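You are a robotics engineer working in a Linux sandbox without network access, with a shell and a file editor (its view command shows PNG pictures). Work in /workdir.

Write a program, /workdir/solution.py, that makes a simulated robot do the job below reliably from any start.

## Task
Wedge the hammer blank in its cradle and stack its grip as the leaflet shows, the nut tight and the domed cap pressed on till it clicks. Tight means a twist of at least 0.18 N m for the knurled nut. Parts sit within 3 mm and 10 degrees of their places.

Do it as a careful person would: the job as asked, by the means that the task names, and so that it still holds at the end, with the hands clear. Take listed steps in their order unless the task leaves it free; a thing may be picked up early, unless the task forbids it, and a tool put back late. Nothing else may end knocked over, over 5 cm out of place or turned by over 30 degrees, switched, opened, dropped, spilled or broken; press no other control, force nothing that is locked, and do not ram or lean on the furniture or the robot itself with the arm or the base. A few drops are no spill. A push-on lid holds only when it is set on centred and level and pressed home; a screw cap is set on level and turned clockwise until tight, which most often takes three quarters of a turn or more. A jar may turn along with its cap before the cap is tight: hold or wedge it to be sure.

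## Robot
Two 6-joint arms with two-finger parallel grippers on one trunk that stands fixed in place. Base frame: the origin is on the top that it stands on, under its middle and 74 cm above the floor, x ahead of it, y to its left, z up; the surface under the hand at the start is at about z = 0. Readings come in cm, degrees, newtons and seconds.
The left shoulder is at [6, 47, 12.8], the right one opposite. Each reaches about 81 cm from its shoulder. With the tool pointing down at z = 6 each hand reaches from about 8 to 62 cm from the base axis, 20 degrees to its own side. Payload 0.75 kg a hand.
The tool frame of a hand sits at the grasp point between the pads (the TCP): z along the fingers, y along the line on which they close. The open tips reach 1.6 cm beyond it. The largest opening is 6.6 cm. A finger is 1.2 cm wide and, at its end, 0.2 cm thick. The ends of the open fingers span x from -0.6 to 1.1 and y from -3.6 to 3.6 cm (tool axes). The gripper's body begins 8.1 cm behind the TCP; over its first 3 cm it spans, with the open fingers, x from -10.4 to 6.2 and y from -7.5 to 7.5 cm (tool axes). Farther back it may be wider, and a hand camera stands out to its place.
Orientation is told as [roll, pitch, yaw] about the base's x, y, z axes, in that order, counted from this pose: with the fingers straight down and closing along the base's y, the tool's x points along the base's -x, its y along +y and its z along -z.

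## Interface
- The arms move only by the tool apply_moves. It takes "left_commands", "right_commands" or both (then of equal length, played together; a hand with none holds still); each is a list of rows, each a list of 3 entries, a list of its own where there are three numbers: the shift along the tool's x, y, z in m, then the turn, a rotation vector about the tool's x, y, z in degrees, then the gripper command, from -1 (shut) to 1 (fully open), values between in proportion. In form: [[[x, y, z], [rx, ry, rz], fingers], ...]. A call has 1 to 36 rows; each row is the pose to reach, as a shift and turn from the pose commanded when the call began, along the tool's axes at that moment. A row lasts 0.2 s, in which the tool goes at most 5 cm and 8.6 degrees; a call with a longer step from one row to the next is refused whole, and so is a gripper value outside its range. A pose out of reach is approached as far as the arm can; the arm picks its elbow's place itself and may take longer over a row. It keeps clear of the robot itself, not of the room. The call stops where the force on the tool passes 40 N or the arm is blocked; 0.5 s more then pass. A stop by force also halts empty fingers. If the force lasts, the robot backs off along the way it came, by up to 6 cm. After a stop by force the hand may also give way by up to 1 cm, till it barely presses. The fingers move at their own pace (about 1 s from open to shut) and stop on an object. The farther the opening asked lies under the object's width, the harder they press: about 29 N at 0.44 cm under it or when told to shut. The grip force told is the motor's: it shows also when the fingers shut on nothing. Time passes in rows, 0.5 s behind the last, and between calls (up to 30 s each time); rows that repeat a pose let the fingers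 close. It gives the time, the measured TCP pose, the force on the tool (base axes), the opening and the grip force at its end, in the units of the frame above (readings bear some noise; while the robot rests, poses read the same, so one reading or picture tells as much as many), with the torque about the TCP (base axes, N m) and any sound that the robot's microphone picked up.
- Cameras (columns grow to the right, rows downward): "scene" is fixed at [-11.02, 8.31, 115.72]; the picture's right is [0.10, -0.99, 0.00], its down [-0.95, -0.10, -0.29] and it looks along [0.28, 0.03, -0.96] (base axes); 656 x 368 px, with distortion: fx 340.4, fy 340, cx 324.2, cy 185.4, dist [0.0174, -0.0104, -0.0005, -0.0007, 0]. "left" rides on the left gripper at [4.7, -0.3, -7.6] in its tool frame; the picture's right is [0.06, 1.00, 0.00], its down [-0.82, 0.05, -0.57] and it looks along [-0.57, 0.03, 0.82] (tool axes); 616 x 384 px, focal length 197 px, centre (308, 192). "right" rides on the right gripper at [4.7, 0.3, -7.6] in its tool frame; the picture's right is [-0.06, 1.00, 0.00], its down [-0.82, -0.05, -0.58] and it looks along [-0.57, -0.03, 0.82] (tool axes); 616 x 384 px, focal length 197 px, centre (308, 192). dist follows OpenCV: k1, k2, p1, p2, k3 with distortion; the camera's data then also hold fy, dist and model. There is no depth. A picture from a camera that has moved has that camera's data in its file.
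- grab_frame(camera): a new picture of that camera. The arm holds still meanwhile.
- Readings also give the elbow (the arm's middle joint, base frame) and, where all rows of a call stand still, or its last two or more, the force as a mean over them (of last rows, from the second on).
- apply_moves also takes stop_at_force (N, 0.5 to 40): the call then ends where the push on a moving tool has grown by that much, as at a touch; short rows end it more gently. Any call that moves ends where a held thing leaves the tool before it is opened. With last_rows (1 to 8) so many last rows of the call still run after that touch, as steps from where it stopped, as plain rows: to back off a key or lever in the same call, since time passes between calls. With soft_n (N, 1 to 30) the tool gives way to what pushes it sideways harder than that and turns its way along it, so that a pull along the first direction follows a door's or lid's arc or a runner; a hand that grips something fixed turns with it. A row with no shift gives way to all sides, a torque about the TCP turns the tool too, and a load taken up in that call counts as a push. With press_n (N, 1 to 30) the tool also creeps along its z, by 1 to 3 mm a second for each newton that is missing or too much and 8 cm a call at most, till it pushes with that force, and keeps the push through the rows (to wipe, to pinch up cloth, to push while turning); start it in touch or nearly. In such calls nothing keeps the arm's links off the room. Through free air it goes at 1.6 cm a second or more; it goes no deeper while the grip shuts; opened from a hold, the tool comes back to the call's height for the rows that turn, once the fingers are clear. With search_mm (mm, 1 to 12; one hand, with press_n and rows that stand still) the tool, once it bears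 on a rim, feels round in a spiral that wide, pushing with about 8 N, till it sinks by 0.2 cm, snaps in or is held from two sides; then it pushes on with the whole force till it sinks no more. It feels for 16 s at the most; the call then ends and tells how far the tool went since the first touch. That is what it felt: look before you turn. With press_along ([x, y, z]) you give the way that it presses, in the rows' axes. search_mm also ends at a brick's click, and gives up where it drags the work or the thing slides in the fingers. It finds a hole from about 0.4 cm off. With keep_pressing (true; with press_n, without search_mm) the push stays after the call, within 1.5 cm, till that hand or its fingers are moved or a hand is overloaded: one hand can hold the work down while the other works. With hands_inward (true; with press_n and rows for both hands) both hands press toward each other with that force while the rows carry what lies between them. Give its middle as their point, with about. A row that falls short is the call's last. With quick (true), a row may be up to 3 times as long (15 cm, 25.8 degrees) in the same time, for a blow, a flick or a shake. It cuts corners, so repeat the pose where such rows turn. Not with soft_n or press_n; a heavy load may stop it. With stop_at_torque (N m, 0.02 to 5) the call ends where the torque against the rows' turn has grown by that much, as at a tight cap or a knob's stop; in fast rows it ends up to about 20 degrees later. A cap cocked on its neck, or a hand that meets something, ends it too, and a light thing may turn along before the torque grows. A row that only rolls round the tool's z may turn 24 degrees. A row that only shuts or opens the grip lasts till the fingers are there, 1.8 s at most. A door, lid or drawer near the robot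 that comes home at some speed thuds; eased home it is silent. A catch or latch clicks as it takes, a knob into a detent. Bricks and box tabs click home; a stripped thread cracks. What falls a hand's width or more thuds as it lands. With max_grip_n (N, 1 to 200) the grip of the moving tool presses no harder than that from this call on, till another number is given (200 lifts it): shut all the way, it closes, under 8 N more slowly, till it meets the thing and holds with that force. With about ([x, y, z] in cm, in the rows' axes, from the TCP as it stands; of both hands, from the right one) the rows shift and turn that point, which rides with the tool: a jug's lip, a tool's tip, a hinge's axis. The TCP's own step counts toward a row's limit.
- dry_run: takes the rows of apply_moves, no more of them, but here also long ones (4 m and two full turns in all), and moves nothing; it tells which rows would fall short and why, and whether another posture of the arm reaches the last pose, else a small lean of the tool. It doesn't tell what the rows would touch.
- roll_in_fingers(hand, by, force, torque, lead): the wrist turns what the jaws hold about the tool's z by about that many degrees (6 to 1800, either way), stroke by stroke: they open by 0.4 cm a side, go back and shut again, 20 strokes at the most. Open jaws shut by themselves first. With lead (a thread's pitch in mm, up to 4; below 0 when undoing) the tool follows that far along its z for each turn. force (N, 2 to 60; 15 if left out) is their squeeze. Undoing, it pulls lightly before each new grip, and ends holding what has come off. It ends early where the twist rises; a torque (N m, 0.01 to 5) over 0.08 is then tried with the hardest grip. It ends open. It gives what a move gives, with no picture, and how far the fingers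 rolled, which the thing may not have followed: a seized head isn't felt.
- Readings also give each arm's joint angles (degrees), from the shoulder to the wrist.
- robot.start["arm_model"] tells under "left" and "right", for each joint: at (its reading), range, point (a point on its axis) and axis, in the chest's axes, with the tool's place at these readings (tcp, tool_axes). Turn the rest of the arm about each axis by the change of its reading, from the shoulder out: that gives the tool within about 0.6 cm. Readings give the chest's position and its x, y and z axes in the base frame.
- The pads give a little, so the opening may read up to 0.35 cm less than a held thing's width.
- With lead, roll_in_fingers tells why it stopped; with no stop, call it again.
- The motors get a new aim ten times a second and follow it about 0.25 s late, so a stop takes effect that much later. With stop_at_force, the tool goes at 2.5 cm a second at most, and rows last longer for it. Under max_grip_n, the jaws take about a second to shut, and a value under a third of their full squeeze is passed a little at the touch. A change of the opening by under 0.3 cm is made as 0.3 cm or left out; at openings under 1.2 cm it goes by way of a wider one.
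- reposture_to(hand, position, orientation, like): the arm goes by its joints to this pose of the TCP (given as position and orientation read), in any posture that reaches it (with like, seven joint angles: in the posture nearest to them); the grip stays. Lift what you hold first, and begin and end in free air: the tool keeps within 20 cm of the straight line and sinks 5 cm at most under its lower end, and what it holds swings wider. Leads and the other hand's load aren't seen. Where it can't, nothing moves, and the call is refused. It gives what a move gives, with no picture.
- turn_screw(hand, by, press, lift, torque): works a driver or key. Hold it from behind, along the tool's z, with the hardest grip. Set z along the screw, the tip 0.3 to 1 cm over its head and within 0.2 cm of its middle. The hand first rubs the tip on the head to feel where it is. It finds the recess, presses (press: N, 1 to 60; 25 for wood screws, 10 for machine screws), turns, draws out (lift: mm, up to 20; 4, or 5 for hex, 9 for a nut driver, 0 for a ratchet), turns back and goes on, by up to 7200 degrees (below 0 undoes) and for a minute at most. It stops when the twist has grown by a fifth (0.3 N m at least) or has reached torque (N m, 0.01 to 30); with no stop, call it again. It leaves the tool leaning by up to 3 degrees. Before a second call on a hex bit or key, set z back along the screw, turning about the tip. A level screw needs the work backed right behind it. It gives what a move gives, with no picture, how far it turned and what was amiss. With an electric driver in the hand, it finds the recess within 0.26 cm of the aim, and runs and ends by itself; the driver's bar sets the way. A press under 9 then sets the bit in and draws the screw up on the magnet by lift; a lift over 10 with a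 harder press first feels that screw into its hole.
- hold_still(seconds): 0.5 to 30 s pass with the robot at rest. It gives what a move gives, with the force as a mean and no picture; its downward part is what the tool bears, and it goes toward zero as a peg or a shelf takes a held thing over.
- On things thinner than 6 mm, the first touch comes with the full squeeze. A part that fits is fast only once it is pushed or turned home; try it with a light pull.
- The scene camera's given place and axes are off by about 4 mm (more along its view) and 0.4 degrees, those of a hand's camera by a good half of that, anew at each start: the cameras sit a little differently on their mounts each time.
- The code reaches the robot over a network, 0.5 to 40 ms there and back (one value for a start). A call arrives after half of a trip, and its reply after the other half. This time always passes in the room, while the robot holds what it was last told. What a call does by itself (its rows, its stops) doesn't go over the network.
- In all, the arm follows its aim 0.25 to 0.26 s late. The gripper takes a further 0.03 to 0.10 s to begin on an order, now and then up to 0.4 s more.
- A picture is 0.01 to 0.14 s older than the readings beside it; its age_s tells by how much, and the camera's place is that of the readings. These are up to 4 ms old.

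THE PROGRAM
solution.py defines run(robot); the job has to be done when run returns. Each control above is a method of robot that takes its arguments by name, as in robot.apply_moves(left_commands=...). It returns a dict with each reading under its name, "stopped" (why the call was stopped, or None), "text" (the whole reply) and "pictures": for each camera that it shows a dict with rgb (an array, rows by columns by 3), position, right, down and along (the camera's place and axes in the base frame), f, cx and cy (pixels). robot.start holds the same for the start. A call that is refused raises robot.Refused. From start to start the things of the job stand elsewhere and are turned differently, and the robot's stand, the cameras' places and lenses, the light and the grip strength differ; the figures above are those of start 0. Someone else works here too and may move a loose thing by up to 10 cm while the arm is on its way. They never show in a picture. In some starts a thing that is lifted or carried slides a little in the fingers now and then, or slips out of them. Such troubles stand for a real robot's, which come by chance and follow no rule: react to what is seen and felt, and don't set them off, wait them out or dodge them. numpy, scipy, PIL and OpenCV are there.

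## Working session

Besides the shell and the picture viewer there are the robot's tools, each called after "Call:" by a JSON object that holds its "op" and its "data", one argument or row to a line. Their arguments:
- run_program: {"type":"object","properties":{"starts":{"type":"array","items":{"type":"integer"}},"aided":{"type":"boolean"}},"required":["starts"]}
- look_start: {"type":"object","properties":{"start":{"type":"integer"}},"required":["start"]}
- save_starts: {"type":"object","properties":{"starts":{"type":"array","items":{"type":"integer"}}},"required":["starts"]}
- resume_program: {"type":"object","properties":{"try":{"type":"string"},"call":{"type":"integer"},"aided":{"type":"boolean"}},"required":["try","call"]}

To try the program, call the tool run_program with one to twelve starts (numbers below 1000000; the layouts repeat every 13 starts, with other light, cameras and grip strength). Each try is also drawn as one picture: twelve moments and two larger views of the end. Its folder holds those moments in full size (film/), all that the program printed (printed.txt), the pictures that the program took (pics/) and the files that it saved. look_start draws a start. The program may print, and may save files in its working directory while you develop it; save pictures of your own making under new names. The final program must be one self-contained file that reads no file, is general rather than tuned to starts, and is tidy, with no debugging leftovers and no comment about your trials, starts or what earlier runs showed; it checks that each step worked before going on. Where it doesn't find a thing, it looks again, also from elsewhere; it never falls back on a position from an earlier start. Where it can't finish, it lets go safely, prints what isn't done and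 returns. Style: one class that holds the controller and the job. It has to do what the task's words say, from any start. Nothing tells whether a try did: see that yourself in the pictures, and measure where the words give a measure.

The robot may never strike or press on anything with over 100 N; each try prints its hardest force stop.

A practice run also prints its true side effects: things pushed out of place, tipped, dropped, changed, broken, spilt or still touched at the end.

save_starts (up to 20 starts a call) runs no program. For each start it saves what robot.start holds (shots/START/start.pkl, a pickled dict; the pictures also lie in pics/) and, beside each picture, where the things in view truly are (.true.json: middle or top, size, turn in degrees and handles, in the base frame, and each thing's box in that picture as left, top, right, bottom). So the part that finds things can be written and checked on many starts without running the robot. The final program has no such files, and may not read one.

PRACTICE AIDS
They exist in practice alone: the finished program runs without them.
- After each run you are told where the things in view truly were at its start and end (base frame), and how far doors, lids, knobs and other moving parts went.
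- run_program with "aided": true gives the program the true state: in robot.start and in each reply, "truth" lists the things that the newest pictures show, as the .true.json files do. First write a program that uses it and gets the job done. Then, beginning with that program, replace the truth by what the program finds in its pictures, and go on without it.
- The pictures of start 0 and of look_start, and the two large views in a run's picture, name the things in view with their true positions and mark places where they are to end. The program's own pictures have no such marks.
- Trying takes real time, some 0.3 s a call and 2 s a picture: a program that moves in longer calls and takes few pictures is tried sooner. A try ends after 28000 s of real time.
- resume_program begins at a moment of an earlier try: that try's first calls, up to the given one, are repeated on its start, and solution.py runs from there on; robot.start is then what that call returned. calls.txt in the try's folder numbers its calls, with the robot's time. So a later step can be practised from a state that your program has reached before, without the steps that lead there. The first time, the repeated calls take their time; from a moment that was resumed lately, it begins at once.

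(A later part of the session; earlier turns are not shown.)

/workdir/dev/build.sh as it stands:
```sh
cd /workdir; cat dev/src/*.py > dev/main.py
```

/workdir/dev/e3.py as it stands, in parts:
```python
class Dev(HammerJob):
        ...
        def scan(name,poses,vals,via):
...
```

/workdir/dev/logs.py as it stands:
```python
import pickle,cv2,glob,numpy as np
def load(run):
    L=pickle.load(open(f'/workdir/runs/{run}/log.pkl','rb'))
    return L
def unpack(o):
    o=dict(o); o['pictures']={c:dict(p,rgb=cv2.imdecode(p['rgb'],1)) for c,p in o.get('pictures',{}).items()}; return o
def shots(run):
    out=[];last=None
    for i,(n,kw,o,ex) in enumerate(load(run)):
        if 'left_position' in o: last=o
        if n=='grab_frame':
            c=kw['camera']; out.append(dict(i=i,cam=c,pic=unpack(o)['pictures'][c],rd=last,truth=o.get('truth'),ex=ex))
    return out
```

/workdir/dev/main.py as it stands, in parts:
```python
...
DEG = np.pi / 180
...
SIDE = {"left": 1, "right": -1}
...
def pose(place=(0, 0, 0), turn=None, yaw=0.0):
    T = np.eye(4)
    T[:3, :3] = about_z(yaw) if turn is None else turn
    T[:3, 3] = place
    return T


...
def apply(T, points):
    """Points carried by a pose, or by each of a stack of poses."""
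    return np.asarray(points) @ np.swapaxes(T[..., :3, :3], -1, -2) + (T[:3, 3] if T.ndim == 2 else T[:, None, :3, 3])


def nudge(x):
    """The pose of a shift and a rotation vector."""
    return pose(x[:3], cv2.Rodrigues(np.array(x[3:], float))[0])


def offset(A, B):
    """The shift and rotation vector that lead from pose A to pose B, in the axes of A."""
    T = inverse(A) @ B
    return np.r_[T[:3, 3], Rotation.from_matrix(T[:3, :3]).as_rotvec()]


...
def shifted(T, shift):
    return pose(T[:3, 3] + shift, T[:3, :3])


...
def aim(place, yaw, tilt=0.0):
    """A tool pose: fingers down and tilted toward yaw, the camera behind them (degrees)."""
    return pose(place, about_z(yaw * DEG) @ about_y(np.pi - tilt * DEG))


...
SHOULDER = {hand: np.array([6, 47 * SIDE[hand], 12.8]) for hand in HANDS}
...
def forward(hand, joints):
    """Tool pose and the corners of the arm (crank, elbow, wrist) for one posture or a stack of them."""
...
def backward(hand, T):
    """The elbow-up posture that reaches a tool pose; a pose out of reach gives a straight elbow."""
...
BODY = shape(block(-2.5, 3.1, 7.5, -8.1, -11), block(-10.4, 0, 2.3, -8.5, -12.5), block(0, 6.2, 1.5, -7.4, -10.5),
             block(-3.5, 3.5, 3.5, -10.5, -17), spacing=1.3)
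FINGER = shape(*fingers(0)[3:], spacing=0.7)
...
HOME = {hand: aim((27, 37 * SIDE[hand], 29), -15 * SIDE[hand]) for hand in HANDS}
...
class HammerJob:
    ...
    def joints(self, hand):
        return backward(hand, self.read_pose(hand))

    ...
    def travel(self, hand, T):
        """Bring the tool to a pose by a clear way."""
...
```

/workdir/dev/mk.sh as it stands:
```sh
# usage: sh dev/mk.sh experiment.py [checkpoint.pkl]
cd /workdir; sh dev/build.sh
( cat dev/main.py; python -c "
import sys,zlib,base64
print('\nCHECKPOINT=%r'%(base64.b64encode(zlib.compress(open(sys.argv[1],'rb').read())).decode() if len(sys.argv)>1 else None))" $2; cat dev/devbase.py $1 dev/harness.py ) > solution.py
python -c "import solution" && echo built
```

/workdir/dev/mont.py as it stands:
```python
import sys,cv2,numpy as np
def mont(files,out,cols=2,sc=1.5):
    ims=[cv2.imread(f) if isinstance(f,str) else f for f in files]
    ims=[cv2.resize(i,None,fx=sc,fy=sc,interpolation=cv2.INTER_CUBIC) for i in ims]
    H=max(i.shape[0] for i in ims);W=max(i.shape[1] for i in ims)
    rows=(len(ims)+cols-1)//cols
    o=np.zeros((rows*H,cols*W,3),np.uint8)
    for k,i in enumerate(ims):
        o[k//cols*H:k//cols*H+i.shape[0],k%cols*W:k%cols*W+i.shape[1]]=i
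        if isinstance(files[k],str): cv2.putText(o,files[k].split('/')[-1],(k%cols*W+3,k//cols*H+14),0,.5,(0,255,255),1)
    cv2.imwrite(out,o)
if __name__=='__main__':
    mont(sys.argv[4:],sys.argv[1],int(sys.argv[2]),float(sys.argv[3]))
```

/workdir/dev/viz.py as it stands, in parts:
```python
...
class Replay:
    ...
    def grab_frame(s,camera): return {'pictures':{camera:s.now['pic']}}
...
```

View /workdir/runs/030_start47/film.png

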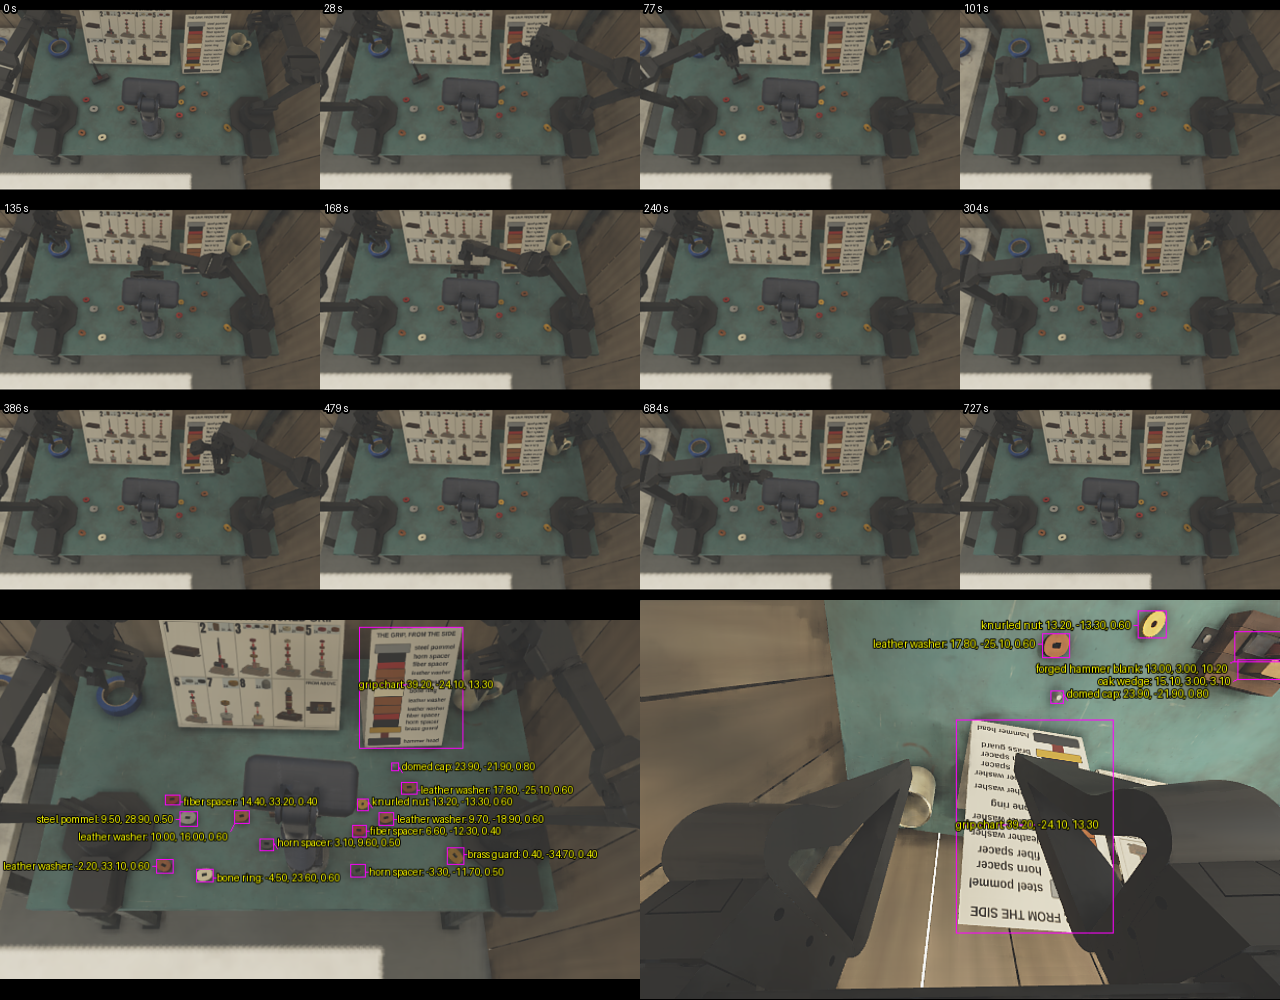

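```bash
cd /workdir && cat dev/state.py; ls runs | grep -E 'start(8|21|34|47|60)$'; python - <<'E'
import sys;sys.path.insert(0,'dev')
from viz import *
L=load('030_start47')
for i,(n,kw,o,ex) in enumerate(L[:215]):
    if n=='dry_run' and i>80: print(i,o.get('text',o)[:330].replace('\n',' | '))
print(L[151][2]['text'][:1500])
E
```

```text
import sys;sys.path.insert(0,'/workdir/dev')
from viz import *
def job_at(run,call,base=0,L=None):
    L=L or load(run); i=call-base; ex=L[min(i+1,len(L)-1)][3]; rd=next(L[k][2] for k in range(i,-1,-1) if 'left_position' in L[k][2])
    class R: start=unpack(L[0][2])
    j=HammerJob.__new__(HammerJob); j.reply=rd; j.errors=ex['errors']; j.mount=ex['mount']; j.covariance=np.eye(36+6*len(ex['things']))*1e-6; j.last_look={h:np.zeros(6) for h in HANDS}
    j.random=np.random.default_rng(0); j.things=[]; j.stack=ex.get('stack',()); j.tried=[]; j.jaws={h:0 for h in HANDS}; j.lead=ex['lead']; j.command=ex['command']; j.todo=list(('blank',)+SMALL_PARTS)
    for n,(k,T,hd,b) in enumerate(ex['things']):
        t=Thing(k,T,36+6*n); t.holder,t.placed=hd,b; j.things.append(t)
        if k=='blank': t.model=blank(j.stack)
    return j
006_start8
023_start21
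024_start34
028_start47
030_start47
82 right hand would fall short: row 18, 19, 20, 21, 22, 23, 24, 25, 26, 27 (row 18: the arm would meet the robot's body; short by 1.2 cm and 8.0 degrees; no clear posture reaches the last pose from here)
83 right hand would fall short: row 18, 19, 20, 21, 22, 23, 24, 25, 26, 27 (row 18: the arm would meet the robot's body; short by 0.8 cm and 5.0 degrees; no clear posture reaches the last pose from here; it does with the tool turned by [-5.0, -13.0, 5.0] degrees about the base axes)
84 right hand would fall short: row 18, 19, 20, 21, 22, 23, 24, 25, 26, 27 (row 18: the arm would meet the robot's body; short by 1.2 cm and 8.0 degrees; no clear posture reaches the last pose from here; it does with the tool turned by [-21.0, -21.0, 0.0] degrees about the base axes)
85 right hand would fall short: row 18, 19, 20, 21, 22, 23, 24, 25, 26, 27 (row 18: the arm would meet the robot's body; short by 0.7 cm and 4.0 degrees; another posture of the arm reaches the last pose)
86 right hand would fall short: row 18, 19, 20, 21, 22, 23, 24, 25, 26, 27 (row 18: the arm would meet the robot's body; short by 1.8 cm and 4.0 degrees; no clear posture reaches the last pose from here)
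87 right hand would fall short: row 18, 19, 20, 21, 22, 23, 24, 25, 26, 27 (row 18: the arm would meet the robot's body; short by 1.2 cm and 3.0 degrees; no clear posture reaches the last pose from here; it does with the tool turned by [-11.0, -9.0, 5.0] degrees about the base axes)
88 right hand would fall short: row 18, 19, 20, 21, 22, 23, 24, 25, 26, 27 (row 18: the arm would meet the robot's body; short by 1.6 cm and 3.0 degrees; no clear posture reaches the last pose from here)
89 right hand would fall short: row 18, 19, 20, 21, 22, 23, 24, 25, 26, 27 (row 18: the arm would meet the robot's body; short by 0.7 cm and 3.0 degrees; another posture of the arm reaches the last pose)
90 right hand would fall short: row 18, 19, 20, 21, 22, 23, 24, 25, 26, 27 (row 18: the arm would meet the robot's body; short by 1.2 cm and 3.0 degrees; another posture of the arm reaches the last pose)
91 right hand would fall short: row 18, 19, 20, 21, 22, 23, 24, 25, 26, 27 (row 18: the arm would meet the robot's body; short by 0.5 cm and 2.0 degrees; another posture of the arm reaches the last pose)
92 right hand would fall short: row 16, 17, 18, 19, 20, 21, 22, 23, 24, 25, 26, 27 (row 16: joint 6 at its end (1 is at the shoulder); short by 0.7 cm and 73.0 degrees; no clear posture reaches the last pose from here; it does with the tool turned by [-3.0, -11.0, 9.0] degrees about the base axes)
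93 right hand would fall short: row 18, 19, 20, 21, 22, 23, 24, 25, 26, 27 (row 18: the arm would meet the robot's body; short by 1.0 cm and 8.0 degrees; no clear posture reaches the last pose from here; it does with the tool turned by [-3.0, -13.0, 8.0] degrees about the base axes)
94 right hand would fall short: row 18, 19, 20, 21, 22, 23, 24, 25, 26, 27 (row 18: the arm would meet the robot's body; short by 1.4 cm and 4.0 degrees; no clear posture reaches the last pose from here; it does with the tool turned by [-3.0, -10.0, 11.0] degrees about the base axes)
95 right hand would fall short: row 18, 19, 20, 21, 22, 23, 24, 25, 26, 27 (row 18: the arm would meet the robot's body; short by 0.6 cm and 4.0 degrees; another posture of the arm reaches the last pose)
96 right hand would fall short: row 18, 19, 20, 21, 22, 23, 24, 25, 26, 27 (row 18: the arm would meet the robot's body; short by 0.9 cm and 2.0 degrees; another posture of the arm reaches the last pose)
97 right hand would fall short: row 18, 19, 20, 21, 22, 23, 24, 25, 26, 27 (row 18: the arm would meet the robot's body; short by 0.3 cm and 2.0 degrees; another posture of the arm reaches the last pose)
98 right hand would fall short: row 16, 17, 18, 19, 20, 21, 22, 23, 24, 25, 26, 27 (row 16: joint 6 at its end (1 is at the shoulder); short by 0.7 cm and 72.0 degrees; no clear posture reaches the last pose from here; it does with the tool turned by [-26.0, -13.0, 9.0] degrees about the base axes)
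99 right hand would fall short: row 18, 19, 20, 21, 22, 23, 24, 25, 26, 27 (row 18: the arm would meet the robot's body; short by 1.4 cm and 14.0 degrees; no clear posture reaches the last pose from here)
100 right hand would fall short: row 18, 19, 20, 21, 22, 23, 24, 25, 26, 27 (row 18: the arm would meet the robot's body; short by 1.5 cm and 14.0 degrees; no clear posture reaches the last pose from here)
101 right hand would fall short: row 18, 19, 20, 21, 22, 23, 24, 25, 26, 27 (row 18: the arm would meet the robot's body; short by 1.7 cm and 3.0 degrees; no clear posture reaches the last pose from here)
102 right hand would fall short: row 18, 19, 20, 21, 22, 23, 24, 25, 26, 27 (row 18: the arm would meet the robot's body; short by 1.9 cm and 3.0 degrees; no clear posture reaches the last pose from here)
103 right hand would fall short: row 17, 18, 19, 20, 21, 22, 23, 24, 25, 26, 27 (row 17: joint 6 at its end (1 is at the shoulder); short by 0.6 cm and 52.0 degrees; no clear posture reaches the last pose from here)
104 right hand would fall short: row 18, 19, 20, 21, 22, 23, 24, 25, 26, 27 (row 18: the arm would meet the robot's body; short by 1.6 cm and 14.0 degrees; no clear posture reaches the last pose from here)
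105 right hand would fall short: row 18, 19, 20, 21, 22, 23, 24, 25, 26, 27 (row 18: the arm would meet the robot's body; short by 1.6 cm and 6.0 degrees; no clear posture reaches the last pose from here)
106 right hand would fall short: row 17, 18, 19, 20, 21, 22, 23, 24, 25, 26, 27 (row 17: joint 6 at its end (1 is at the shoulder); short by 0.6 cm and 54.0 degrees; no clear posture reaches the last pose from here)
107 right hand would fall short: row 17, 18, 19, 20, 21, 22, 23, 24, 25, 26, 27 (row 17: joint 6 at its end (1 is at the shoulder); short by 0.5 cm and 51.0 degrees; no clear posture reaches the last pose from here; it does with the tool turned by [-11.0, -17.0, 22.0] degrees about the base axes)
108 right hand would fall short: row 18, 19, 20, 21, 22, 23, 24, 25, 26, 27 (row 18: the arm would meet the robot's body; short by 2.1 cm and 4.0 degrees; no clear posture reaches the last pose from here)
109 right hand would fall short: row 18, 19, 20, 21, 22, 23, 24, 25, 26, 27 (row 18: the arm would meet the robot's body; short by 1.8 cm and 2.0 degrees; no clear posture reaches the last pose from here)
110 right hand would fall short: row 17, 18, 19, 20, 21, 22, 23, 24, 25, 26, 27 (row 17: joint 6 at its end (1 is at the shoulder); short by 0.5 cm and 54.0 degrees; no clear posture reaches the last pose from here)
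111 right hand would fall short: row 17, 18, 19, 20, 21, 22, 23, 24, 25, 26, 27 (row 17: joint 6 at its end (1 is at the shoulder); short by 0.5 cm and 53.0 degrees; no clear posture reaches the last pose from here)
139 right hand would fall short: row 18, 19, 20, 21, 22, 23, 24, 25, 26, 27 (row 18: the arm would meet the robot's body; short by 2.4 cm and 7.0 degrees; no clear posture reaches the last pose from here)
140 right hand would fall short: row 16, 17, 18, 19, 20, 21, 22, 23, 24, 25, 26, 27 (row 16: the arm would meet the robot's body; short by 0.3 cm and 2.0 degrees; another posture of the arm reaches the last pose)
141 right hand would fall short: row 18, 19, 20, 21, 22, 23, 24, 25, 26, 27 (row 18: the arm would meet the robot's body; short by 2.3 cm and 8.0 degrees; no clear posture reaches the last pose from here; it does with the tool turned by [-4.0, -27.0, 13.0] degrees about the base axes)
142 right hand would fall short: row 18, 19, 20, 21, 22, 23, 24, 25, 26, 27 (row 18: the arm would meet the robot's body; short by 1.0 cm and 3.0 degrees; another posture of the arm reaches the last pose)
143 right hand would fall short: row 18, 19, 20, 21, 22, 23, 24, 25, 26, 27 (row 18: the arm would meet the robot's body; short by 2.6 cm and 3.0 degrees; no clear posture reaches the last pose from here)
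144 right hand would fall short: row 18, 19, 20, 21, 22, 23, 24, 25, 26, 27 (row 18: the arm would meet the robot's body; short by 1.4 cm and 2.0 degrees; no clear posture reaches the last pose from here; it does with the tool turned by [-11.0, -9.0, 5.0] degrees about the base axes)
145 right hand would fall short: row 12, 13, 14, 15, 16, 17, 18, 19, 20, 21, 22, 23, 24 (row 12: the arm would meet the robot's body; short by 2.5 cm and 5.0 degrees; no clear posture reaches the last pose from here)
146 right hand would fall short: row 19, 20, 21, 22, 23 (row 19: the arm would meet the robot's body; short by 0.4 cm and 0.0 degrees; another posture of the arm reaches the last pose)
147 right hand would fall short: row 12, 13, 14, 15, 16, 17, 18, 19, 20, 21, 22, 23, 24 (row 12: the arm would meet the robot's body; short by 1.4 cm and 3.0 degrees; another posture of the arm reaches the last pose)
148 every row is in reach
179 right hand would fall short: row 18, 19, 20, 21, 22, 23, 24, 25, 26, 27 (row 18: the arm would meet the robot's body; short by 1.9 cm and 11.0 degrees; no clear posture reaches the last pose from here)
180 right hand would fall short: row 18, 19, 20, 21, 22, 23, 24, 25, 26, 27 (row 18: the arm would meet the robot's body; short by 1.5 cm and 4.0 degrees; another posture of the arm reaches the last pose)
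181 right hand would fall short: row 18, 19, 20, 21, 22, 23, 24, 25, 26, 27 (row 18: the arm would meet the robot's body; short by 2.5 cm and 9.0 degrees; no clear posture reaches the last pose from here)
182 right hand would fall short: row 16, 17, 18, 19, 20, 21, 22, 23, 24, 25, 26, 27 (row 16: the arm would meet the robot's body; short by 0.4 cm and 2.0 degrees; no clear posture reaches the last pose from here)
183 right hand would fall short: row 18, 19, 20, 21, 22, 23, 24, 25, 26, 27 (row 18: the arm would meet the robot's body; short by 2.0 cm and 4.0 degrees; no clear posture reaches the last pose from here)
184 right hand would fall short: row 12, 13, 14, 15, 16, 17, 18, 19, 20, 21, 22, 23, 24 (row 12: the arm would meet the robot's body; short by 3.2 cm and 6.0 degrees; no clear posture reaches the last pose from here)
185 right hand would fall short: row 18, 19, 20, 21, 22, 23, 24, 25, 26, 27 (row 18: the arm would meet the robot's body; short by 0.6 cm and 1.0 degrees; another posture of the arm reaches the last pose)
186 right hand would fall short: row 16, 17, 18, 19, 20, 21, 22, 23, 24, 25, 26, 27 (row 16: the arm would meet the robot's body; short by 1.3 cm and 200.0 degrees; no clear posture reaches the last pose from here)
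187 right hand would fall short: row 18, 19, 20, 21, 22, 23, 24, 25, 26, 27 (row 18: the arm would meet the robot's body; short by 3.4 cm and 14.0 degrees; no clear posture reaches the last pose from here)
188 right hand would fall short: row 18, 19, 20, 21, 22, 23, 24, 25, 26, 27 (row 18: the arm would meet the robot's body; short by 1.5 cm and 5.0 degrees; another posture of the arm reaches the last pose)
189 right hand would fall short: row 9, 10, 11, 12, 13, 14, 15, 16, 17, 18, 19, 20, 21, 22, 23, 24 (row 9: joint 6 at its end (1 is at the shoulder); short by 0.9 cm and 77.0 degrees; no clear posture reaches the last pose from here)
190 right hand would fall short: row 12, 13, 14, 15, 16, 17, 18, 19, 20, 21, 22, 23, 24 (row 12: the arm would meet the robot's body; short by 1.9 cm and 4.0 degrees; no clear posture reaches the last pose from here; it does with the tool turned by [-11.0, -8.0, 6.0] degrees about the base axes)
191 right hand would fall short: row 12, 13, 14, 15, 16, 17, 18, 19, 20, 21, 22, 23, 24 (row 12: the arm would meet the robot's body; short by 0.6 cm and 2.0 degrees; another posture of the arm reaches the last pose)
192 right hand would fall short: row 18, 19, 20, 21, 22, 23, 24, 25, 26, 27 (row 18: the arm would meet the robot's body; short by 3.0 cm and 8.0 degrees; no clear posture reaches the last pose from here)
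193 right hand would fall short: row 12, 13, 14, 15, 16, 17, 18, 19, 20, 21, 22, 23, 24 (row 12: the arm would meet the robot's body; short by 2.3 cm and 10.0 degrees; no clear posture reaches the last pose from here; it does with the tool turned by [-11.0, -10.0, 0.0] degrees about the base axes)
194 right hand would fall short: row 12, 13, 14, 15, 16, 17, 18, 19, 20, 21, 22, 23, 24 (row 12: the arm would meet the robot's body; short by 1.2 cm and 4.0 degrees; another posture of the arm reaches the last pose)
195 right hand would fall short: row 12, 13, 14, 15, 16, 17, 18, 19, 20, 21, 22, 23, 24 (row 12: the arm would meet the robot's body; short by 2.9 cm and 6.0 degrees; no clear posture reaches the last pose from here)
196 right hand would fall short: row 17, 18, 19, 20, 21, 22, 23, 24, 25, 26, 27 (row 17: the arm would meet the robot's body; short by 0.9 cm and 3.0 degrees; no clear posture reaches the last pose from here)
197 right hand would fall short: row 12, 13, 14, 15, 16, 17, 18, 19, 20, 21, 22, 23, 24 (row 12: the arm would meet the robot's body; short by 1.7 cm and 4.0 degrees; another posture of the arm reaches the last pose)
198 right hand would fall short: row 12, 13, 14, 15, 16, 17, 18, 19, 20, 21, 22, 23, 24 (row 12: the arm would meet the robot's body; short by 0.5 cm and 1.0 degrees; another posture of the arm reaches the last pose)
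199 right hand would fall short: row 11, 12, 13, 14, 15, 16, 17, 18, 19, 20, 21, 22, 23, 24 (row 11: the arm would meet the robot's body; short by 1.1 cm and 5.0 degrees; no clear posture reaches the last pose from here)
200 right hand would fall short: row 11, 12, 13, 14, 15, 16, 17, 18, 19, 20, 21, 22, 23, 24 (row 11: the arm would meet the robot's body; short by 1.1 cm and 2.0 degrees; no clear posture reaches the last pose from here)
201 right hand would fall short: row 11, 12, 13, 14, 15, 16, 17, 18, 19, 20, 21, 22, 23, 24 (row 11: the arm would meet the robot's body; short by 1.3 cm and 2.0 degrees; no clear posture reaches the last pose from here)
202 right hand would fall short: row 10, 11, 12, 13, 14, 15, 16, 17, 18, 19, 20, 21, 22, 23, 24 (row 10: joint 6 at its end (1 is at the shoulder); short by 0.7 cm and 69.0 degrees; no clear posture reaches the last pose from here)
203 right hand would fall short: row 10, 11, 12, 13, 14, 15, 16, 17, 18, 19, 20, 21, 22, 23, 24 (row 10: joint 6 at its end (1 is at the shoulder); short by 0.7 cm and 66.0 degrees; no clear posture reaches the last pose from here)
204 right hand would fall short: row 10, 11, 12, 13, 14, 15, 16, 17, 18, 19, 20, 21, 22, 23, 24 (row 10: joint 6 at its end (1 is at the shoulder); short by 0.7 cm and 64.0 degrees; no clear posture reaches the last pose from here)
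205 right hand would fall short: row 17, 18, 19, 20, 21, 22, 23, 24, 25, 26, 27 (row 17: the arm would meet the robot's body; short by 0.7 cm and 3.0 degrees; no clear posture reaches the last pose from here)
206 right hand would fall short: row 17, 18, 19, 20, 21, 22, 23, 24, 25, 26, 27 (row 17: the arm would meet the robot's body; short by 0.3 cm and 1.0 degrees; no clear posture reaches the last pose from here)
time: 251.7
left_position: [26.67, 36.84, 29.19]
left_orientation: [0.5, -0.1, -12.9]
left_wrist_force: [-1.0, -0.8, -0.1]
left_moment: [-0.06, 0.02, 0.04]
left_grip_width: 6.53
left_grip_force: 0.1
left_joint angles: [26.6, -23.0, 0.0, 100.7, -0.5, 102.4, 13.6]
left_elbow: [0.4, 49.81, 42.71]
right_position: [1.75, -34.78, 5.41]
right_orientation: [-2.4, 38.4, 101.2]
right_wrist_force: [-0.3, 1.1, 2.2]
right_moment: [-0.09, -0.01, 0.1]
right_grip_width: 5.38
right_grip_force: 0.1
right_joint angles: [107.1, -2.0, 0.0, 139.0, 1.3, 81.5, 4.4]
right_elbow: [4.6, -42.32, 42.98]
right hand out of reach, approached as far as the arm can: row 1 (row 1: the arm would meet the robot's body; short by 0.4 cm and 1.0 degrees)
right joints allow a turn about the tool's z of: [0.0, -10.0]
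chest position: [-0.01, -0.01, 12.8]
chest axes: [[1.0, 0.0, 0.0], [0.0, 1.0, 0.0], [0.0, 0.0, 1.0]]
```

```bash
cd /workdir && cat dev/e20.py; ls runs | tail -8; head -c 3000 runs/029*/printed.txt; head -30 runs/029*/notes.txt; for r in 023_start21 024_start34 028_start47; do echo $r; grep -E 'trip|SETB|width' runs/$r/notes.txt | head -12; done
```

```text
import re
class Dev(DevBase):
    def main(s):
        s.travel('right',HOME['right']); s.travel('left',HOME['left'])
        R=np.random.default_rng(1); out=[]
        while len(out)<260:
            h=HANDS[len(out)%2]; post=len(out)>=160
            az=(R.uniform(-40,110) if post else R.uniform(-125,15))*DEG*SIDE[h]; c=np.array([0,0,0.]) if post else SHOULDER[h]*[1,1,0]
            u=np.array([np.cos(az),np.sin(az),0]); z=R.choice([1.7,1.7,5,12]); lean=R.uniform(0,45); la=R.uniform(0,360)
            Rm=aim((0,0,0),la,lean)@pose(yaw=R.uniform(0,2*np.pi)); op=R.choice([0.,4.4])
            rs=np.arange(26)*-.55+(17.5 if post else 23.5)
            P=np.array([backward(h,shifted(Rm,c+u*r+(0,0,z))) for r in rs])
            if joint_slack(P[:15]).min()<0 or abs(np.diff(P,axis=0)).max()>.3: continue
            via=np.r_[np.linspace(s.joints(h),backward(h,shifted(Rm,c+u*(rs[0]+3)+(0,0,z+8))),10)[1:]]
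            rows=[]
            for T in forward(h,np.r_[via,P])[0]:
                st=offset(s.command[h],T); rows.append([list(st[:3]/100),list(st[3:]/DEG),2*op/6.6-1])
            try: o=s.robot.dry_run(**{h+'_commands':rows})
            except s.robot.Refused as e: continue
            out.append((h,post,op,P,o['text']))
        pickle.dump(out,open('scan.pkl','wb'))
        s.robot.grab_frame(camera='scene')
028_start50
028_start51
028_start58
028_start62
029_start42
029_start48
030_start41
030_start47
==> runs/029_start42/printed.txt <==
calls 263 real 89 cpu 1

==> runs/029_start48/printed.txt <==
calls 263 real 91 cpu 1
023_start21
024_start34
028_start47
28 60s trip blank left True 0.19
34 71s width blank 0.58 0.58
47 97s trip wedge right True 0.90
55 121s width wedge 3.49 3.60
68 151s trip guard right False 2.17
79 177s width guard 0.00 3.20
80 179s SETBACK the fingers did not close on the guard
82 190s SETBACK the right arm was stopped in row 36 (right hand): the arm was blocked (upper arm on something outside); the commanded pose is now the measured one
85 194s SETBACK the right arm has no clear way
87 196s SETBACK the right arm has no clear way
89 199s SETBACK the right arm has no clear way
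91 204s SETBACK the right arm has no clear wayhead: cannot open 'runs/029*/notes.txt' for reading: No such file or directory
```

```bash
cd /workdir && python - <<'E'
import pickle,glob
p=glob.glob('shots/*/start.pkl')[0]
d=pickle.load(open(p,'rb'))
print(d.keys()); print(d['arm_model'])
print(d['text'] if 'text' in d else '')
E
```

```text
dict_keys(['stopped', 'text', 'time', 'left_position', 'left_orientation', 'left_wrist_force', 'left_moment', 'left_grip_width', 'left_grip_force', 'left_joint angles', 'left_elbow', 'right_position', 'right_orientation', 'right_wrist_force', 'right_moment', 'right_grip_width', 'right_grip_force', 'right_joint angles', 'right_elbow', 'chest position', 'chest axes', 'head pan, tilt', 'pictures', 'arm_model'])
{'left': {'at': [4.54, -13.96, 0.0, 99.07, -0.1, 95.94, 4.54], 'range': [[-175.0, 175.0], [-104.0, 70.0], [0.0, 0.0], [2.0, 178.0], [-175.0, 175.0], [-105.0, 126.0], [-175.0, 175.0]], 'point': [[6.0, 47.0, -4.8], [6.0, 47.0, 0.0], [6.0, 47.0, 0.0], [4.55, 47.12, 30.55], [24.41, 45.54, 32.26], [34.34, 44.75, 33.11], [34.15, 44.78, 22.64]], 'axis': [[0.0, 0.0, -1.0], [0.0792, 0.9969, 0.0], [0.0, 0.0, 0.0], [0.0792, 0.9969, 0.0], [-0.9932, 0.079, -0.0851], [0.0791, 0.9969, 0.0017], [0.0182, -0.0032, 0.9998]], 'slides': [False, False, False, False, False, False, False], 'tcp': [33.99, 44.81, 13.14], 'tool_axes': [[-0.9998, -0.0009, 0.0174], [-0.0009, 1.0, 0.0032], [-0.0174, 0.0032, -0.9998]]}, 'right': {'at': [0.3, -3.7, 0.0, 99.35, -0.09, 85.56, 0.16], 'range': [[-175.0, 175.0], [-104.0, 70.0], [0.0, 0.0], [2.0, 178.0], [-175.0, 175.0], [-105.0, 126.0], [-175.0, 175.0]], 'point': [[6.0, -47.0, -4.8], [6.0, -47.0, 0.0], [6.0, -47.0, 0.0], [10.01, -46.98, 30.33], [29.91, -46.88, 28.35], [39.86, -46.82, 27.37], [39.64, -46.84, 16.9]],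 'axis': [[0.0, 0.0, 1.0], [-0.0052, 1.0, 0.0], [0.0, 0.0, 0.0], [-0.0052, 1.0, 0.0], [0.9951, 0.0052, -0.0985], [-0.0053, 1.0, -0.0016], [-0.0212, -0.0017, -0.9998]], 'slides': [False, False, False, False, False, False, False], 'tcp': [39.45, -46.86, 7.4], 'tool_axes': [[-0.9998, -0.0016, 0.0204], [-0.0017, 1.0, -0.0016], [-0.0204, -0.0017, -0.9998]]}}
time: 0.0
left_position: [33.98, 44.82, 25.94]
left_orientation: [0.2, 1.0, 0.1]
left_wrist_force: [-0.1, -0.8, -0.6]
left_moment: [0.01, -0.01, 0.0]
left_grip_width: 6.6
left_grip_force: 0.0
left_joint angles: [4.5, -14.0, 0.0, 99.1, -0.1, 95.9, 4.5]
left_elbow: [4.49, 47.11, 43.4]
right_position: [39.46, -46.85, 20.21]
right_orientation: [-0.1, 1.2, 0.1]
right_wrist_force: [0.0, -0.4, 0.5]
right_moment: [0.0, -0.01, 0.0]
right_grip_width: 6.6
right_grip_force: 0.0
right_joint angles: [0.3, -3.7, 0.0, 99.4, -0.1, 85.6, 0.2]
right_elbow: [10.01, -47.0, 43.1]
chest position: [0.01, 0.02, 12.82]
chest axes: [[1.0, 0.0, 0.0], [0.0, 1.0, 0.0], [0.0, 0.0, 1.0]]
head pan, tilt: [-1.2, 68.8]
```

```bash
cd /workdir && cat > tmp/t70.py <<'E'
import sys,re,pickle;sys.path.insert(0,'dev')
from viz import *
S=[]
for r in ('029_start42','029_start48'):
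    for h,post,op,P,text in pickle.load(open(f'runs/{r}/scan.pkl','rb')):
        if post: continue
        m=re.search(r'\(row (\d+): the arm would meet the robot',text)
        if m:
            k=int(m[1])-10
            if k>0: S.append((h,op,P[k-1],P[k]))
print(len(S))
out=[]
for h,op,a,b in S:
    T=forward(h,(a+b)/2)[0]; finger=FINGER.cloud+[0,op/2,0]; F=apply(T,np.r_[finger,finger*[1,-1,1]]); Bd=apply(T,BODY.cloud)
    c=SHOULDER[h]*[1,1,0]
    F-=c; Bd-=c; t=T[:3,3]-c
    rF=np.hypot(F[:,0],F[:,1]); rB=np.hypot(Bd[:,0],Bd[:,1])
    i=rF.argmin(); k=rB.argmin()
    out.append((-SIDE[h]*np.arctan2(t[1],t[0])/DEG,np.hypot(*t[:2]),t[2],op,rF[i],F[i,2],rB[k],Bd[k,2],np.arccos(-T[2,2])/DEG))
out=np.array(sorted(out)); np.set_printoptions(precision=1,suppress=True,threshold=100000)
print(out[out[:,2]<6])
E
python tmp/t70.py
```

```text
219
[[ -8.8  16.6   5.    0.   13.8  10.3  10.4  13.   14.2]
 [ -8.8  16.6   5.    0.   13.8  10.3  10.4  13.   14.2]
 [ -7.6  13.3   5.    4.4   9.9  11.4   8.7  12.3  29.1]
 [ -7.6  13.3   5.    4.4   9.9  11.4   8.7  12.3  29.1]
 [ -5.1  16.1   5.    4.4  11.    9.8  10.1  15.6   6.1]
 [ -5.1  16.1   5.    4.4  11.    9.8  10.1  15.6   6.1]
 [ -4.1  15.5   5.    0.   11.4  13.1   8.8  15.8   1.5]
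 [ -4.1  15.5   5.    0.   11.4  13.1   8.8  15.8   1.5]
 [ -3.4  14.4   1.7   0.   13.3   0.5   9.8  13.7  23.8]
 [ -3.4  13.9   1.7   0.   12.7   0.5   9.3  13.7  23.8]
 [ -1.8  15.5   1.7   4.4  11.1   6.9   9.9   9.5   4.4]
 [ -1.8  15.5   1.7   4.4  11.1   6.9   9.9   9.5   4.4]
 [  4.4  16.1   5.    0.   13.4  10.4   9.8  13.4  12.3]
 [  4.4  16.1   5.    0.   13.4  10.4   9.8  13.4  12.3]
 [  5.2  15.5   1.7   0.   12.6   9.8   5.3  14.2   0.2]
 [  5.2  16.1   1.7   0.   13.2   9.8   5.8  14.2   0.2]
 [  5.3  13.3   1.7   4.4  10.8   5.8   8.1   9.1  25. ]
 [  5.3  13.3   1.7   4.4  10.8   5.8   8.1   9.1  25. ]
 [  5.7  15.    5.    0.   12.1  10.4   8.1  13.6   9. ]
 [  5.7  15.    5.    0.   12.1  10.4   8.1  13.6   9. ]
 [  8.   16.6   5.    4.4  12.4   9.9  10.1  13.6  20.1]
 [  8.   16.6   5.    4.4  12.4   9.9  10.1  13.6  20.1]
 [  8.4  16.6   5.    0.   12.5   8.1   8.   11.9  37.2]
 [  8.4  16.6   5.    0.   12.5   8.1   8.   11.9  37.2]
 [  9.6  15.    1.7   4.4  10.7  10.    8.6  12.    5.7]
 [  9.6  15.    1.7   4.4  10.7  10.    8.6  12.    5.7]
 [ 10.6  16.6   5.    0.   13.2   9.6   8.4  13.5  10.3]
 [ 10.6  17.2   5.    0.   13.7   9.6   8.9  13.5  10.3]
 [ 12.2  16.6   5.    4.4  11.4  12.6   8.5  15.3  16.3]
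 [ 12.2  16.6   5.    4.4  11.4  12.6   8.5  15.3  16.3]
 [ 13.1  17.2   1.7   4.4  12.2   7.    9.8  10.1   1.8]
 [ 13.1  17.7   1.7   4.4  12.7   7.   10.3  10.1   1.8]
 [ 13.9  12.8   5.    0.   10.9  11.1   9.4  13.   33.2]
 [ 13.9  12.8   5.    0.   10.9  11.1   9.4  13.   33.2]
 [ 14.3  16.1   1.7   4.4  12.4   7.9  10.2  11.5  21.4]
 [ 14.3  16.1   1.7   4.4  12.4   7.9  10.2  11.5  21.4]
 [ 14.3  18.8   1.7   4.4  13.6   5.5  11.1   8.3  41.6]
 [ 14.3  18.8   1.7   4.4  13.6   5.5  11.1   8.3  41.6]
 [ 15.7  17.2   1.7   0.   14.    7.2   9.8  10.3   7.4]
 [ 15.7  17.2   1.7   0.   14.    7.2   9.8  10.3   7.4]
 [ 16.5  12.8   5.    4.4   9.3  13.3   7.2  11.5  37.3]
 [ 16.5  12.8   5.    4.4   9.3  13.3   7.2  11.5  37.3]
 [ 18.7  16.6   5.    4.4  12.   10.9   9.9  13.1  41.3]
 [ 18.7  16.6   5.    4.4  12.   10.9   9.9  13.1  41.3]
 [ 19.3  15.    5.    0.   10.8  12.9   8.8  15.5   6.2]
 [ 19.3  15.    5.    0.   10.8  12.9   8.8  15.5   6.2]
 [ 22.3  17.7   5.    0.   13.4  12.4   9.4  14.   17.7]
 [ 22.3  17.7   5.    0.   13.4  12.4   9.4  14.   17.7]
 [ 25.   13.3   5.    4.4  10.7  12.1  10.7  16.2  34.3]
 [ 25.   13.3   5.    4.4  10.7  12.1  10.7  16.2  34.3]
 [ 25.4  16.1   5.    4.4  11.9  10.8  10.2  14.1  12.2]
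 [ 25.4  16.1   5.    4.4  11.9  10.8  10.2  14.1  12.2]
 [ 29.6  16.6   1.7   0.   14.8   7.   10.9  11.3  18.7]
 [ 29.6  16.6   1.7   0.   14.8   7.   10.9  11.3  18.7]
 [ 30.5  17.2   1.7   4.4  13.1   7.7  10.9  11.1  10.5]
 [ 30.5  16.6   1.7   4.4  12.5   7.7  10.3  11.1  10.5]
 [ 32.   15.    1.7   0.   12.9   7.8  11.7  11.9  19.9]
 [ 32.   15.    1.7   0.   12.9   7.8  11.7  11.9  19.9]
 [ 33.1  12.8   5.    4.4  10.1  10.    7.6  13.   16. ]
 [ 33.1  13.3   5.    4.4  10.7  10.    8.1  13.   16. ]
 [ 33.5  15.    1.7   0.   13.8   0.7  13.9  13.   39. ]
 [ 33.5  15.    1.7   0.   13.8   0.7  13.9  13.   39. ]
 [ 39.4  12.2   5.    0.    9.8  10.5   7.1  13.2   8.4]
 [ 39.4  12.2   5.    0.    9.8  10.5   7.1  13.2   8.4]
 [ 40.   15.5   5.    0.   13.6  10.4  10.6  15.2  25.1]
 [ 40.   15.    5.    0.   13.1  10.4  10.   15.2  25.1]
 [ 40.1  14.4   1.7   0.   13.    7.6   8.5  12.3  19.3]
 [ 40.1  14.4   1.7   0.   13.    7.6   8.5  12.3  19.3]
 [ 40.3  15.    1.7   0.   13.8   0.8  12.8  12.2  35.7]
 [ 40.3  15.    1.7   0.   13.8   0.8  12.8  12.2  35.7]
 [ 42.4  17.2   5.    4.4  12.   13.1   9.2  16.    1.7]
 [ 42.4  17.2   5.    4.4  12.   13.1   9.2  16.    1.7]
 [ 42.9  12.2   1.7   4.4  10.7   1.   10.8  11.4  32.7]
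 [ 42.9  12.2   1.7   4.4  10.7   1.   10.8  11.4  32.7]
 [ 44.4  16.6   1.7   4.4  12.2   6.6  10.5  16.6  20.6]
 [ 44.4  16.6   1.7   4.4  12.2   6.6  10.5  16.6  20.6]
 [ 44.5  16.1   1.7   4.4  12.7   8.   10.6  11.6  22.6]
 [ 44.5  16.1   1.7   4.4  12.7   8.   10.6  11.6  22.6]
 [ 45.8  17.2   1.7   4.4  12.3   6.8   9.5   9.8   0.8]
 [ 45.8  17.2   1.7   4.4  12.3   6.8   9.5   9.8   0.8]
 [ 46.3  17.7   5.    4.4  11.5   9.2   9.   11.4  38.8]
 [ 46.3  17.7   5.    4.4  11.5   9.2   9.   11.4  38.8]
 [ 46.3  13.3   1.7   0.   11.9   0.7  12.1  13.5  35.6]
 [ 46.3  13.3   1.7   0.   11.9   0.7  12.1  13.5  35.6]
 [ 46.7  13.9   1.7   0.   12.4   1.   14.6  14.3  44.2]
 [ 46.7  14.4   1.7   0.   12.9   1.   15.1  14.3  44.2]
 [ 46.9  17.7   5.    0.   14.4  12.6   9.3  15.2   9.2]
 [ 46.9  17.7   5.    0.   14.4  12.6   9.3  15.2   9.2]
 [ 48.8  15.5   1.7   4.4  12.6   1.3  12.3  12.1  28.8]
 [ 48.8  15.5   1.7   4.4  12.6   1.3  12.3  12.1  28.8]
 [ 49.1  16.6   1.7   4.4  12.8   8.2  11.1  11.1  31.7]
 [ 49.1  16.6   1.7   4.4  12.8   8.2  11.1  11.1  31.7]
 [ 52.8  11.7   1.7   0.   10.5   7.2   8.5  10.7  28.1]
 [ 52.8  11.7   1.7   0.   10.5   7.2   8.5  10.7  28.1]
 [ 53.1  12.8   1.7   0.   11.3   6.8   3.8  11.5  17.6]
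 [ 53.1  12.8   1.7   0.   11.3   6.8   3.8  11.5  17.6]
 [ 57.1  15.    5.    0.   13.3  10.2   8.7  17.   28. ]
 [ 57.1  15.    5.    0.   13.3  10.2   8.7  17.   28. ]
 [ 58.2  14.4   5.    0.   13.4   3.9  10.7  15.2  27.6]
 [ 58.2  14.4   5.    0.   13.4   3.9  10.7  15.2  27.6]
 [ 58.8  15.5   5.    4.4  11.8  11.2   9.7  14.7  16.3]
 [ 58.8  15.5   5.    4.4  11.8  11.2   9.7  14.7  16.3]
 [ 59.   14.4   1.7   4.4  11.1   7.    8.8   9.7   6.2]
 [ 59.   14.4   1.7   4.4  11.1   7.    8.8   9.7   6.2]
 [ 60.2  15.5   1.7   4.4  12.3   8.1  11.2  11.5  20.5]
 [ 60.2  15.5   1.7   4.4  12.3   8.1  11.2  11.5  20.5]
 [ 63.9  16.6   1.7   4.4  12.8  10.5   7.    8.8  22.4]
 [ 63.9  17.7   1.7   4.4  13.9  10.5   8.    8.8  22.4]
 [ 64.2  16.1   5.    4.4  12.1  10.7   9.7  14.4  17.3]
 [ 64.2  16.1   5.    4.4  12.1  10.7   9.7  14.4  17.3]
 [ 65.7  16.1   1.7   4.4  12.3   7.5  11.   10.6  18.4]
 [ 65.7  16.1   1.7   4.4  12.3   7.5  11.   10.6  18.4]
 [ 66.   13.3   5.    0.   12.2   4.1   9.8  15.9  28.5]
 [ 66.   13.9   5.    0.   12.7   4.1  10.3  15.9  28.5]
 [ 66.2  15.    5.    4.4  12.1   7.6   4.4  12.5  29.7]
 [ 66.2  15.    5.    4.4  12.1   7.6   4.4  12.5  29.7]
 [ 69.5  16.6   1.7   4.4  12.    6.9   9.2   9.9   0.7]
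 [ 69.5  16.6   1.7   4.4  12.    6.9   9.2   9.9   0.7]
 [ 70.8  16.1   5.    0.   12.5  12.9   7.5  15.5   3.4]
 [ 70.8  16.1   5.    0.   12.5  12.9   7.5  15.5   3.4]
 [ 71.   12.8   1.7   0.   10.    7.    7.    9.5   3.7]
 [ 71.   12.8   1.7   0.   10.    7.    7.    9.5   3.7]
 [ 74.2  15.    1.7   4.4  11.6   7.5   6.9  10.7   9.3]
 [ 74.2  15.    1.7   4.4  11.6   7.5   6.9  10.7   9.3]
 [ 74.4  16.6   1.7   4.4  11.    9.3   9.5  13.1  41.7]
 [ 74.4  16.6   1.7   4.4  11.    9.3   9.5  13.1  41.7]
 [ 77.8  15.5   1.7   4.4  10.8   7.7   8.8  10.9   9.8]
 [ 77.8  15.5   1.7   4.4  10.8   7.7   8.8  10.9   9.8]
 [ 78.9  11.7   5.    4.4  10.1  12.1   8.7  13.5  32.8]
 [ 78.9  11.7   5.    4.4  10.1  12.1   8.7  13.5  32.8]
 [ 80.7  13.3   5.    4.4   9.   11.3   8.2  15.1  23.4]
 [ 80.7  13.3   5.    4.4   9.   11.3   8.2  15.1  23.4]
 [ 81.9  15.5   1.7   0.   11.7   6.9   9.7   8.9   8.6]
 [ 81.9  15.5   1.7   0.   11.7   6.9   9.7   8.9   8.6]
 [ 82.5  12.8   1.7   4.4  10.7   6.9   7.8   9.8  11.8]
 [ 82.5  12.8   1.7   4.4  10.7   6.9   7.8   9.8  11.8]
 [ 82.8  14.4   1.7   0.   12.6   6.7   4.8  10.7  15.1]
 [ 82.8  14.4   1.7   0.   12.6   6.7   4.8  10.7  15.1]
 [ 84.5  15.    5.    4.4   9.8   9.9   9.1  12.7   6. ]
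 [ 84.5  15.    5.    4.4   9.8   9.9   9.1  12.7   6. ]
 [ 85.1  12.8   5.    4.4  10.5   4.1  10.3  14.4  29.6]
 [ 85.1  12.8   5.    4.4  10.5   4.1  10.3  14.4  29.6]
 [ 85.5  13.9   1.7   0.   12.6   0.6   9.4  14.3  28.8]
 [ 85.5  13.9   1.7   0.   12.6   0.6   9.4  14.3  28.8]
 [ 86.2  16.1   1.7   4.4  11.3   6.4   8.9   9.5  25.1]
 [ 86.2  16.1   1.7   4.4  11.3   6.4   8.9   9.5  25.1]
 [ 87.8  17.2   1.7   4.4  13.    7.2  10.9   9.8  40.7]
 [ 87.8  17.2   1.7   4.4  13.    7.2  10.9   9.8  40.7]
 [ 89.   16.1   1.7   0.   13.7   7.4   9.8  11.3  11.6]
 [ 89.   16.1   1.7   0.   13.7   7.4   9.8  11.3  11.6]
 [ 89.8  12.2   1.7   0.   11.    1.1  10.8  10.7  41.9]
 [ 89.8  12.2   1.7   0.   11.    1.1  10.8  10.7  41.9]
 [ 90.7  15.    1.7   0.   12.1   7.3  10.5  10.3  14.8]
 [ 90.7  15.    1.7   0.   12.1   7.3  10.5  10.3  14.8]
 [ 97.2  15.    1.7   4.4  12.1   1.3  11.9  12.5  36.2]
 [ 97.2  15.    1.7   4.4  12.1   1.3  11.9  12.5  36.2]
 [ 98.2  17.2   5.    4.4  11.9  12.9   9.1  12.7  20.3]
 [ 98.2  17.2   5.    4.4  11.9  12.9   9.1  12.7  20.3]
 [100.1  12.2   1.7   4.4   9.8   7.2   7.1  10.    8.9]
 [100.1  12.2   1.7   4.4   9.8   7.2   7.1  10.    8.9]
 [102.8  14.4   5.    0.    9.6  12.1   6.4  14.2  12.8]
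 [102.8  14.4   5.    0.    9.6  12.1   6.4  14.2  12.8]
 [103.9  13.9   1.7   0.   11.2   6.4  10.1  10.2  40.3]
 [103.9  13.9   1.7   0.   11.2   6.4  10.1  10.2  40.3]
 [106.3  15.    1.7   4.4  12.1   1.8  11.5  12.6  27.3]
 [106.3  15.    1.7   4.4  12.1   1.8  11.5  12.6  27.3]
 [106.6  13.9   1.7   0.   11.4   7.7   9.2  10.   19.4]
 [106.6  13.9   1.7   0.   11.4   7.7   9.2  10.   19.4]
 [106.7  16.6   5.    4.4  12.   10.8  10.3  13.3  29.5]
 [106.7  16.6   5.    4.4  12.   10.8  10.3  13.3  29.5]
 [106.8  15.5   1.7   0.   14.5   5.3  11.2  11.4  44.4]
 [106.8  15.5   1.7   0.   14.5   5.3  11.2  11.4  44.4]
 [108.5  13.3   5.    0.    9.9  10.3   7.1  12.5   4.2]
 [108.5  13.3   5.    0.    9.9  10.3   7.1  12.5   4.2]
 [113.6  13.3   1.7   4.4  11.    1.1  12.9  11.5  38.8]
 [113.6  13.3   1.7   4.4  11.    1.1  12.9  11.5  38.8]
 [114.6  11.7   5.    0.    8.9  10.3   6.   12.8   4. ]
 [114.6  11.7   5.    0.    8.9  10.3   6.   12.8   4. ]
 [116.2  15.    1.7   0.   13.8   0.4  12.3  11.5  38.9]
 [116.2  15.    1.7   0.   13.8   0.4  12.3  11.5  38.9]
 [116.8  17.7   1.7   4.4  12.7   7.   10.1  10.    2.1]
 [116.8  17.7   1.7   4.4  12.7   7.   10.1  10.    2.1]
 [117.6  13.9   5.    4.4  11.3   9.4   9.8  13.5  28.3]
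 [117.6  13.9   5.    4.4  11.3   9.4   9.8  13.5  28.3]
 [121.6  12.8   1.7   4.4  10.4   1.9  12.1  14.3  41.4]
 [121.6  12.8   1.7   4.4  10.4   1.9  12.1  14.3  41.4]
 [123.5  16.6   1.7   4.4  11.6   7.3  10.4  10.8  10.4]
 [123.5  16.6   1.7   4.4  11.6   7.3  10.4  10.8  10.4]
 [123.6  12.8   5.    0.   11.6   4.2  10.2  14.4  26.5]
 [123.6  12.8   5.    0.   11.6   4.2  10.2  14.4  26.5]]
```

```bash
cd /workdir && cat > dev/e21.py <<'E'
import re
class Dev(DevBase):
    def main(s):
        s.travel('right',HOME['right']); s.travel('left',HOME['left'])
        R=np.random.default_rng(1); out=[]; h='right'
        def probe(tag,az,z,lean,side,roll,op,r0=19.5,dr=.4):
            c=SHOULDER[h]*[1,1,0]; u=np.array([np.cos(az*DEG),np.sin(az*DEG),0])
            Rm=aim((0,0,0),az,-lean)@nudge([0,0,0,side*DEG,0,0])@pose(yaw=roll*DEG)
            rs=r0-np.arange(28)*dr
            P=np.array([backward(h,shifted(Rm,c+u*r+(0,0,z))) for r in rs])
            if abs(np.diff(P,axis=0)).max()>.3: return
            via=np.r_[np.linspace(s.joints(h),backward(h,shifted(Rm,c+u*(rs[0]+3)+(0,0,z+8))),9)[1:]]
            rows=[]
            for T in forward(h,np.r_[via,P])[0]:
                st=offset(s.command[h],T); rows.append([list(st[:3]/100),list(st[3:]/DEG),2*op/6.6-1])
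            try: o=s.robot.dry_run(**{h+'_commands':rows})
            except s.robot.Refused as e: return
            out.append((tag,az,z,lean,side,roll,op,rs,P,o['text']))
        for az in range(-20,141,5):
            for z in (1.2,5): probe('az',az,z,40,0,0,0)
        for az in (0,45,90,115):
            for z in (-1,0,1,2,3,4,5,6,7,8,9,10,12,14,16): probe('z',az,z,60,0,0,0,17)
        for az in (90,115):
            for lean in (0,15,30,45,60):
                for roll in range(-165,166,30): probe('roll',az,1.2,lean,0,roll,4.6)
                probe('op',az,1.2,lean,0,0,0); probe('op',az,1.2,lean,0,0,4.6); probe('op',az,1.2,lean,0,0,6.6)
        pickle.dump(out,open('scan.pkl','wb'))
        s.robot.grab_frame(camera='scene')
E
sh dev/mk.sh dev/e21.py
```

```text
built
```

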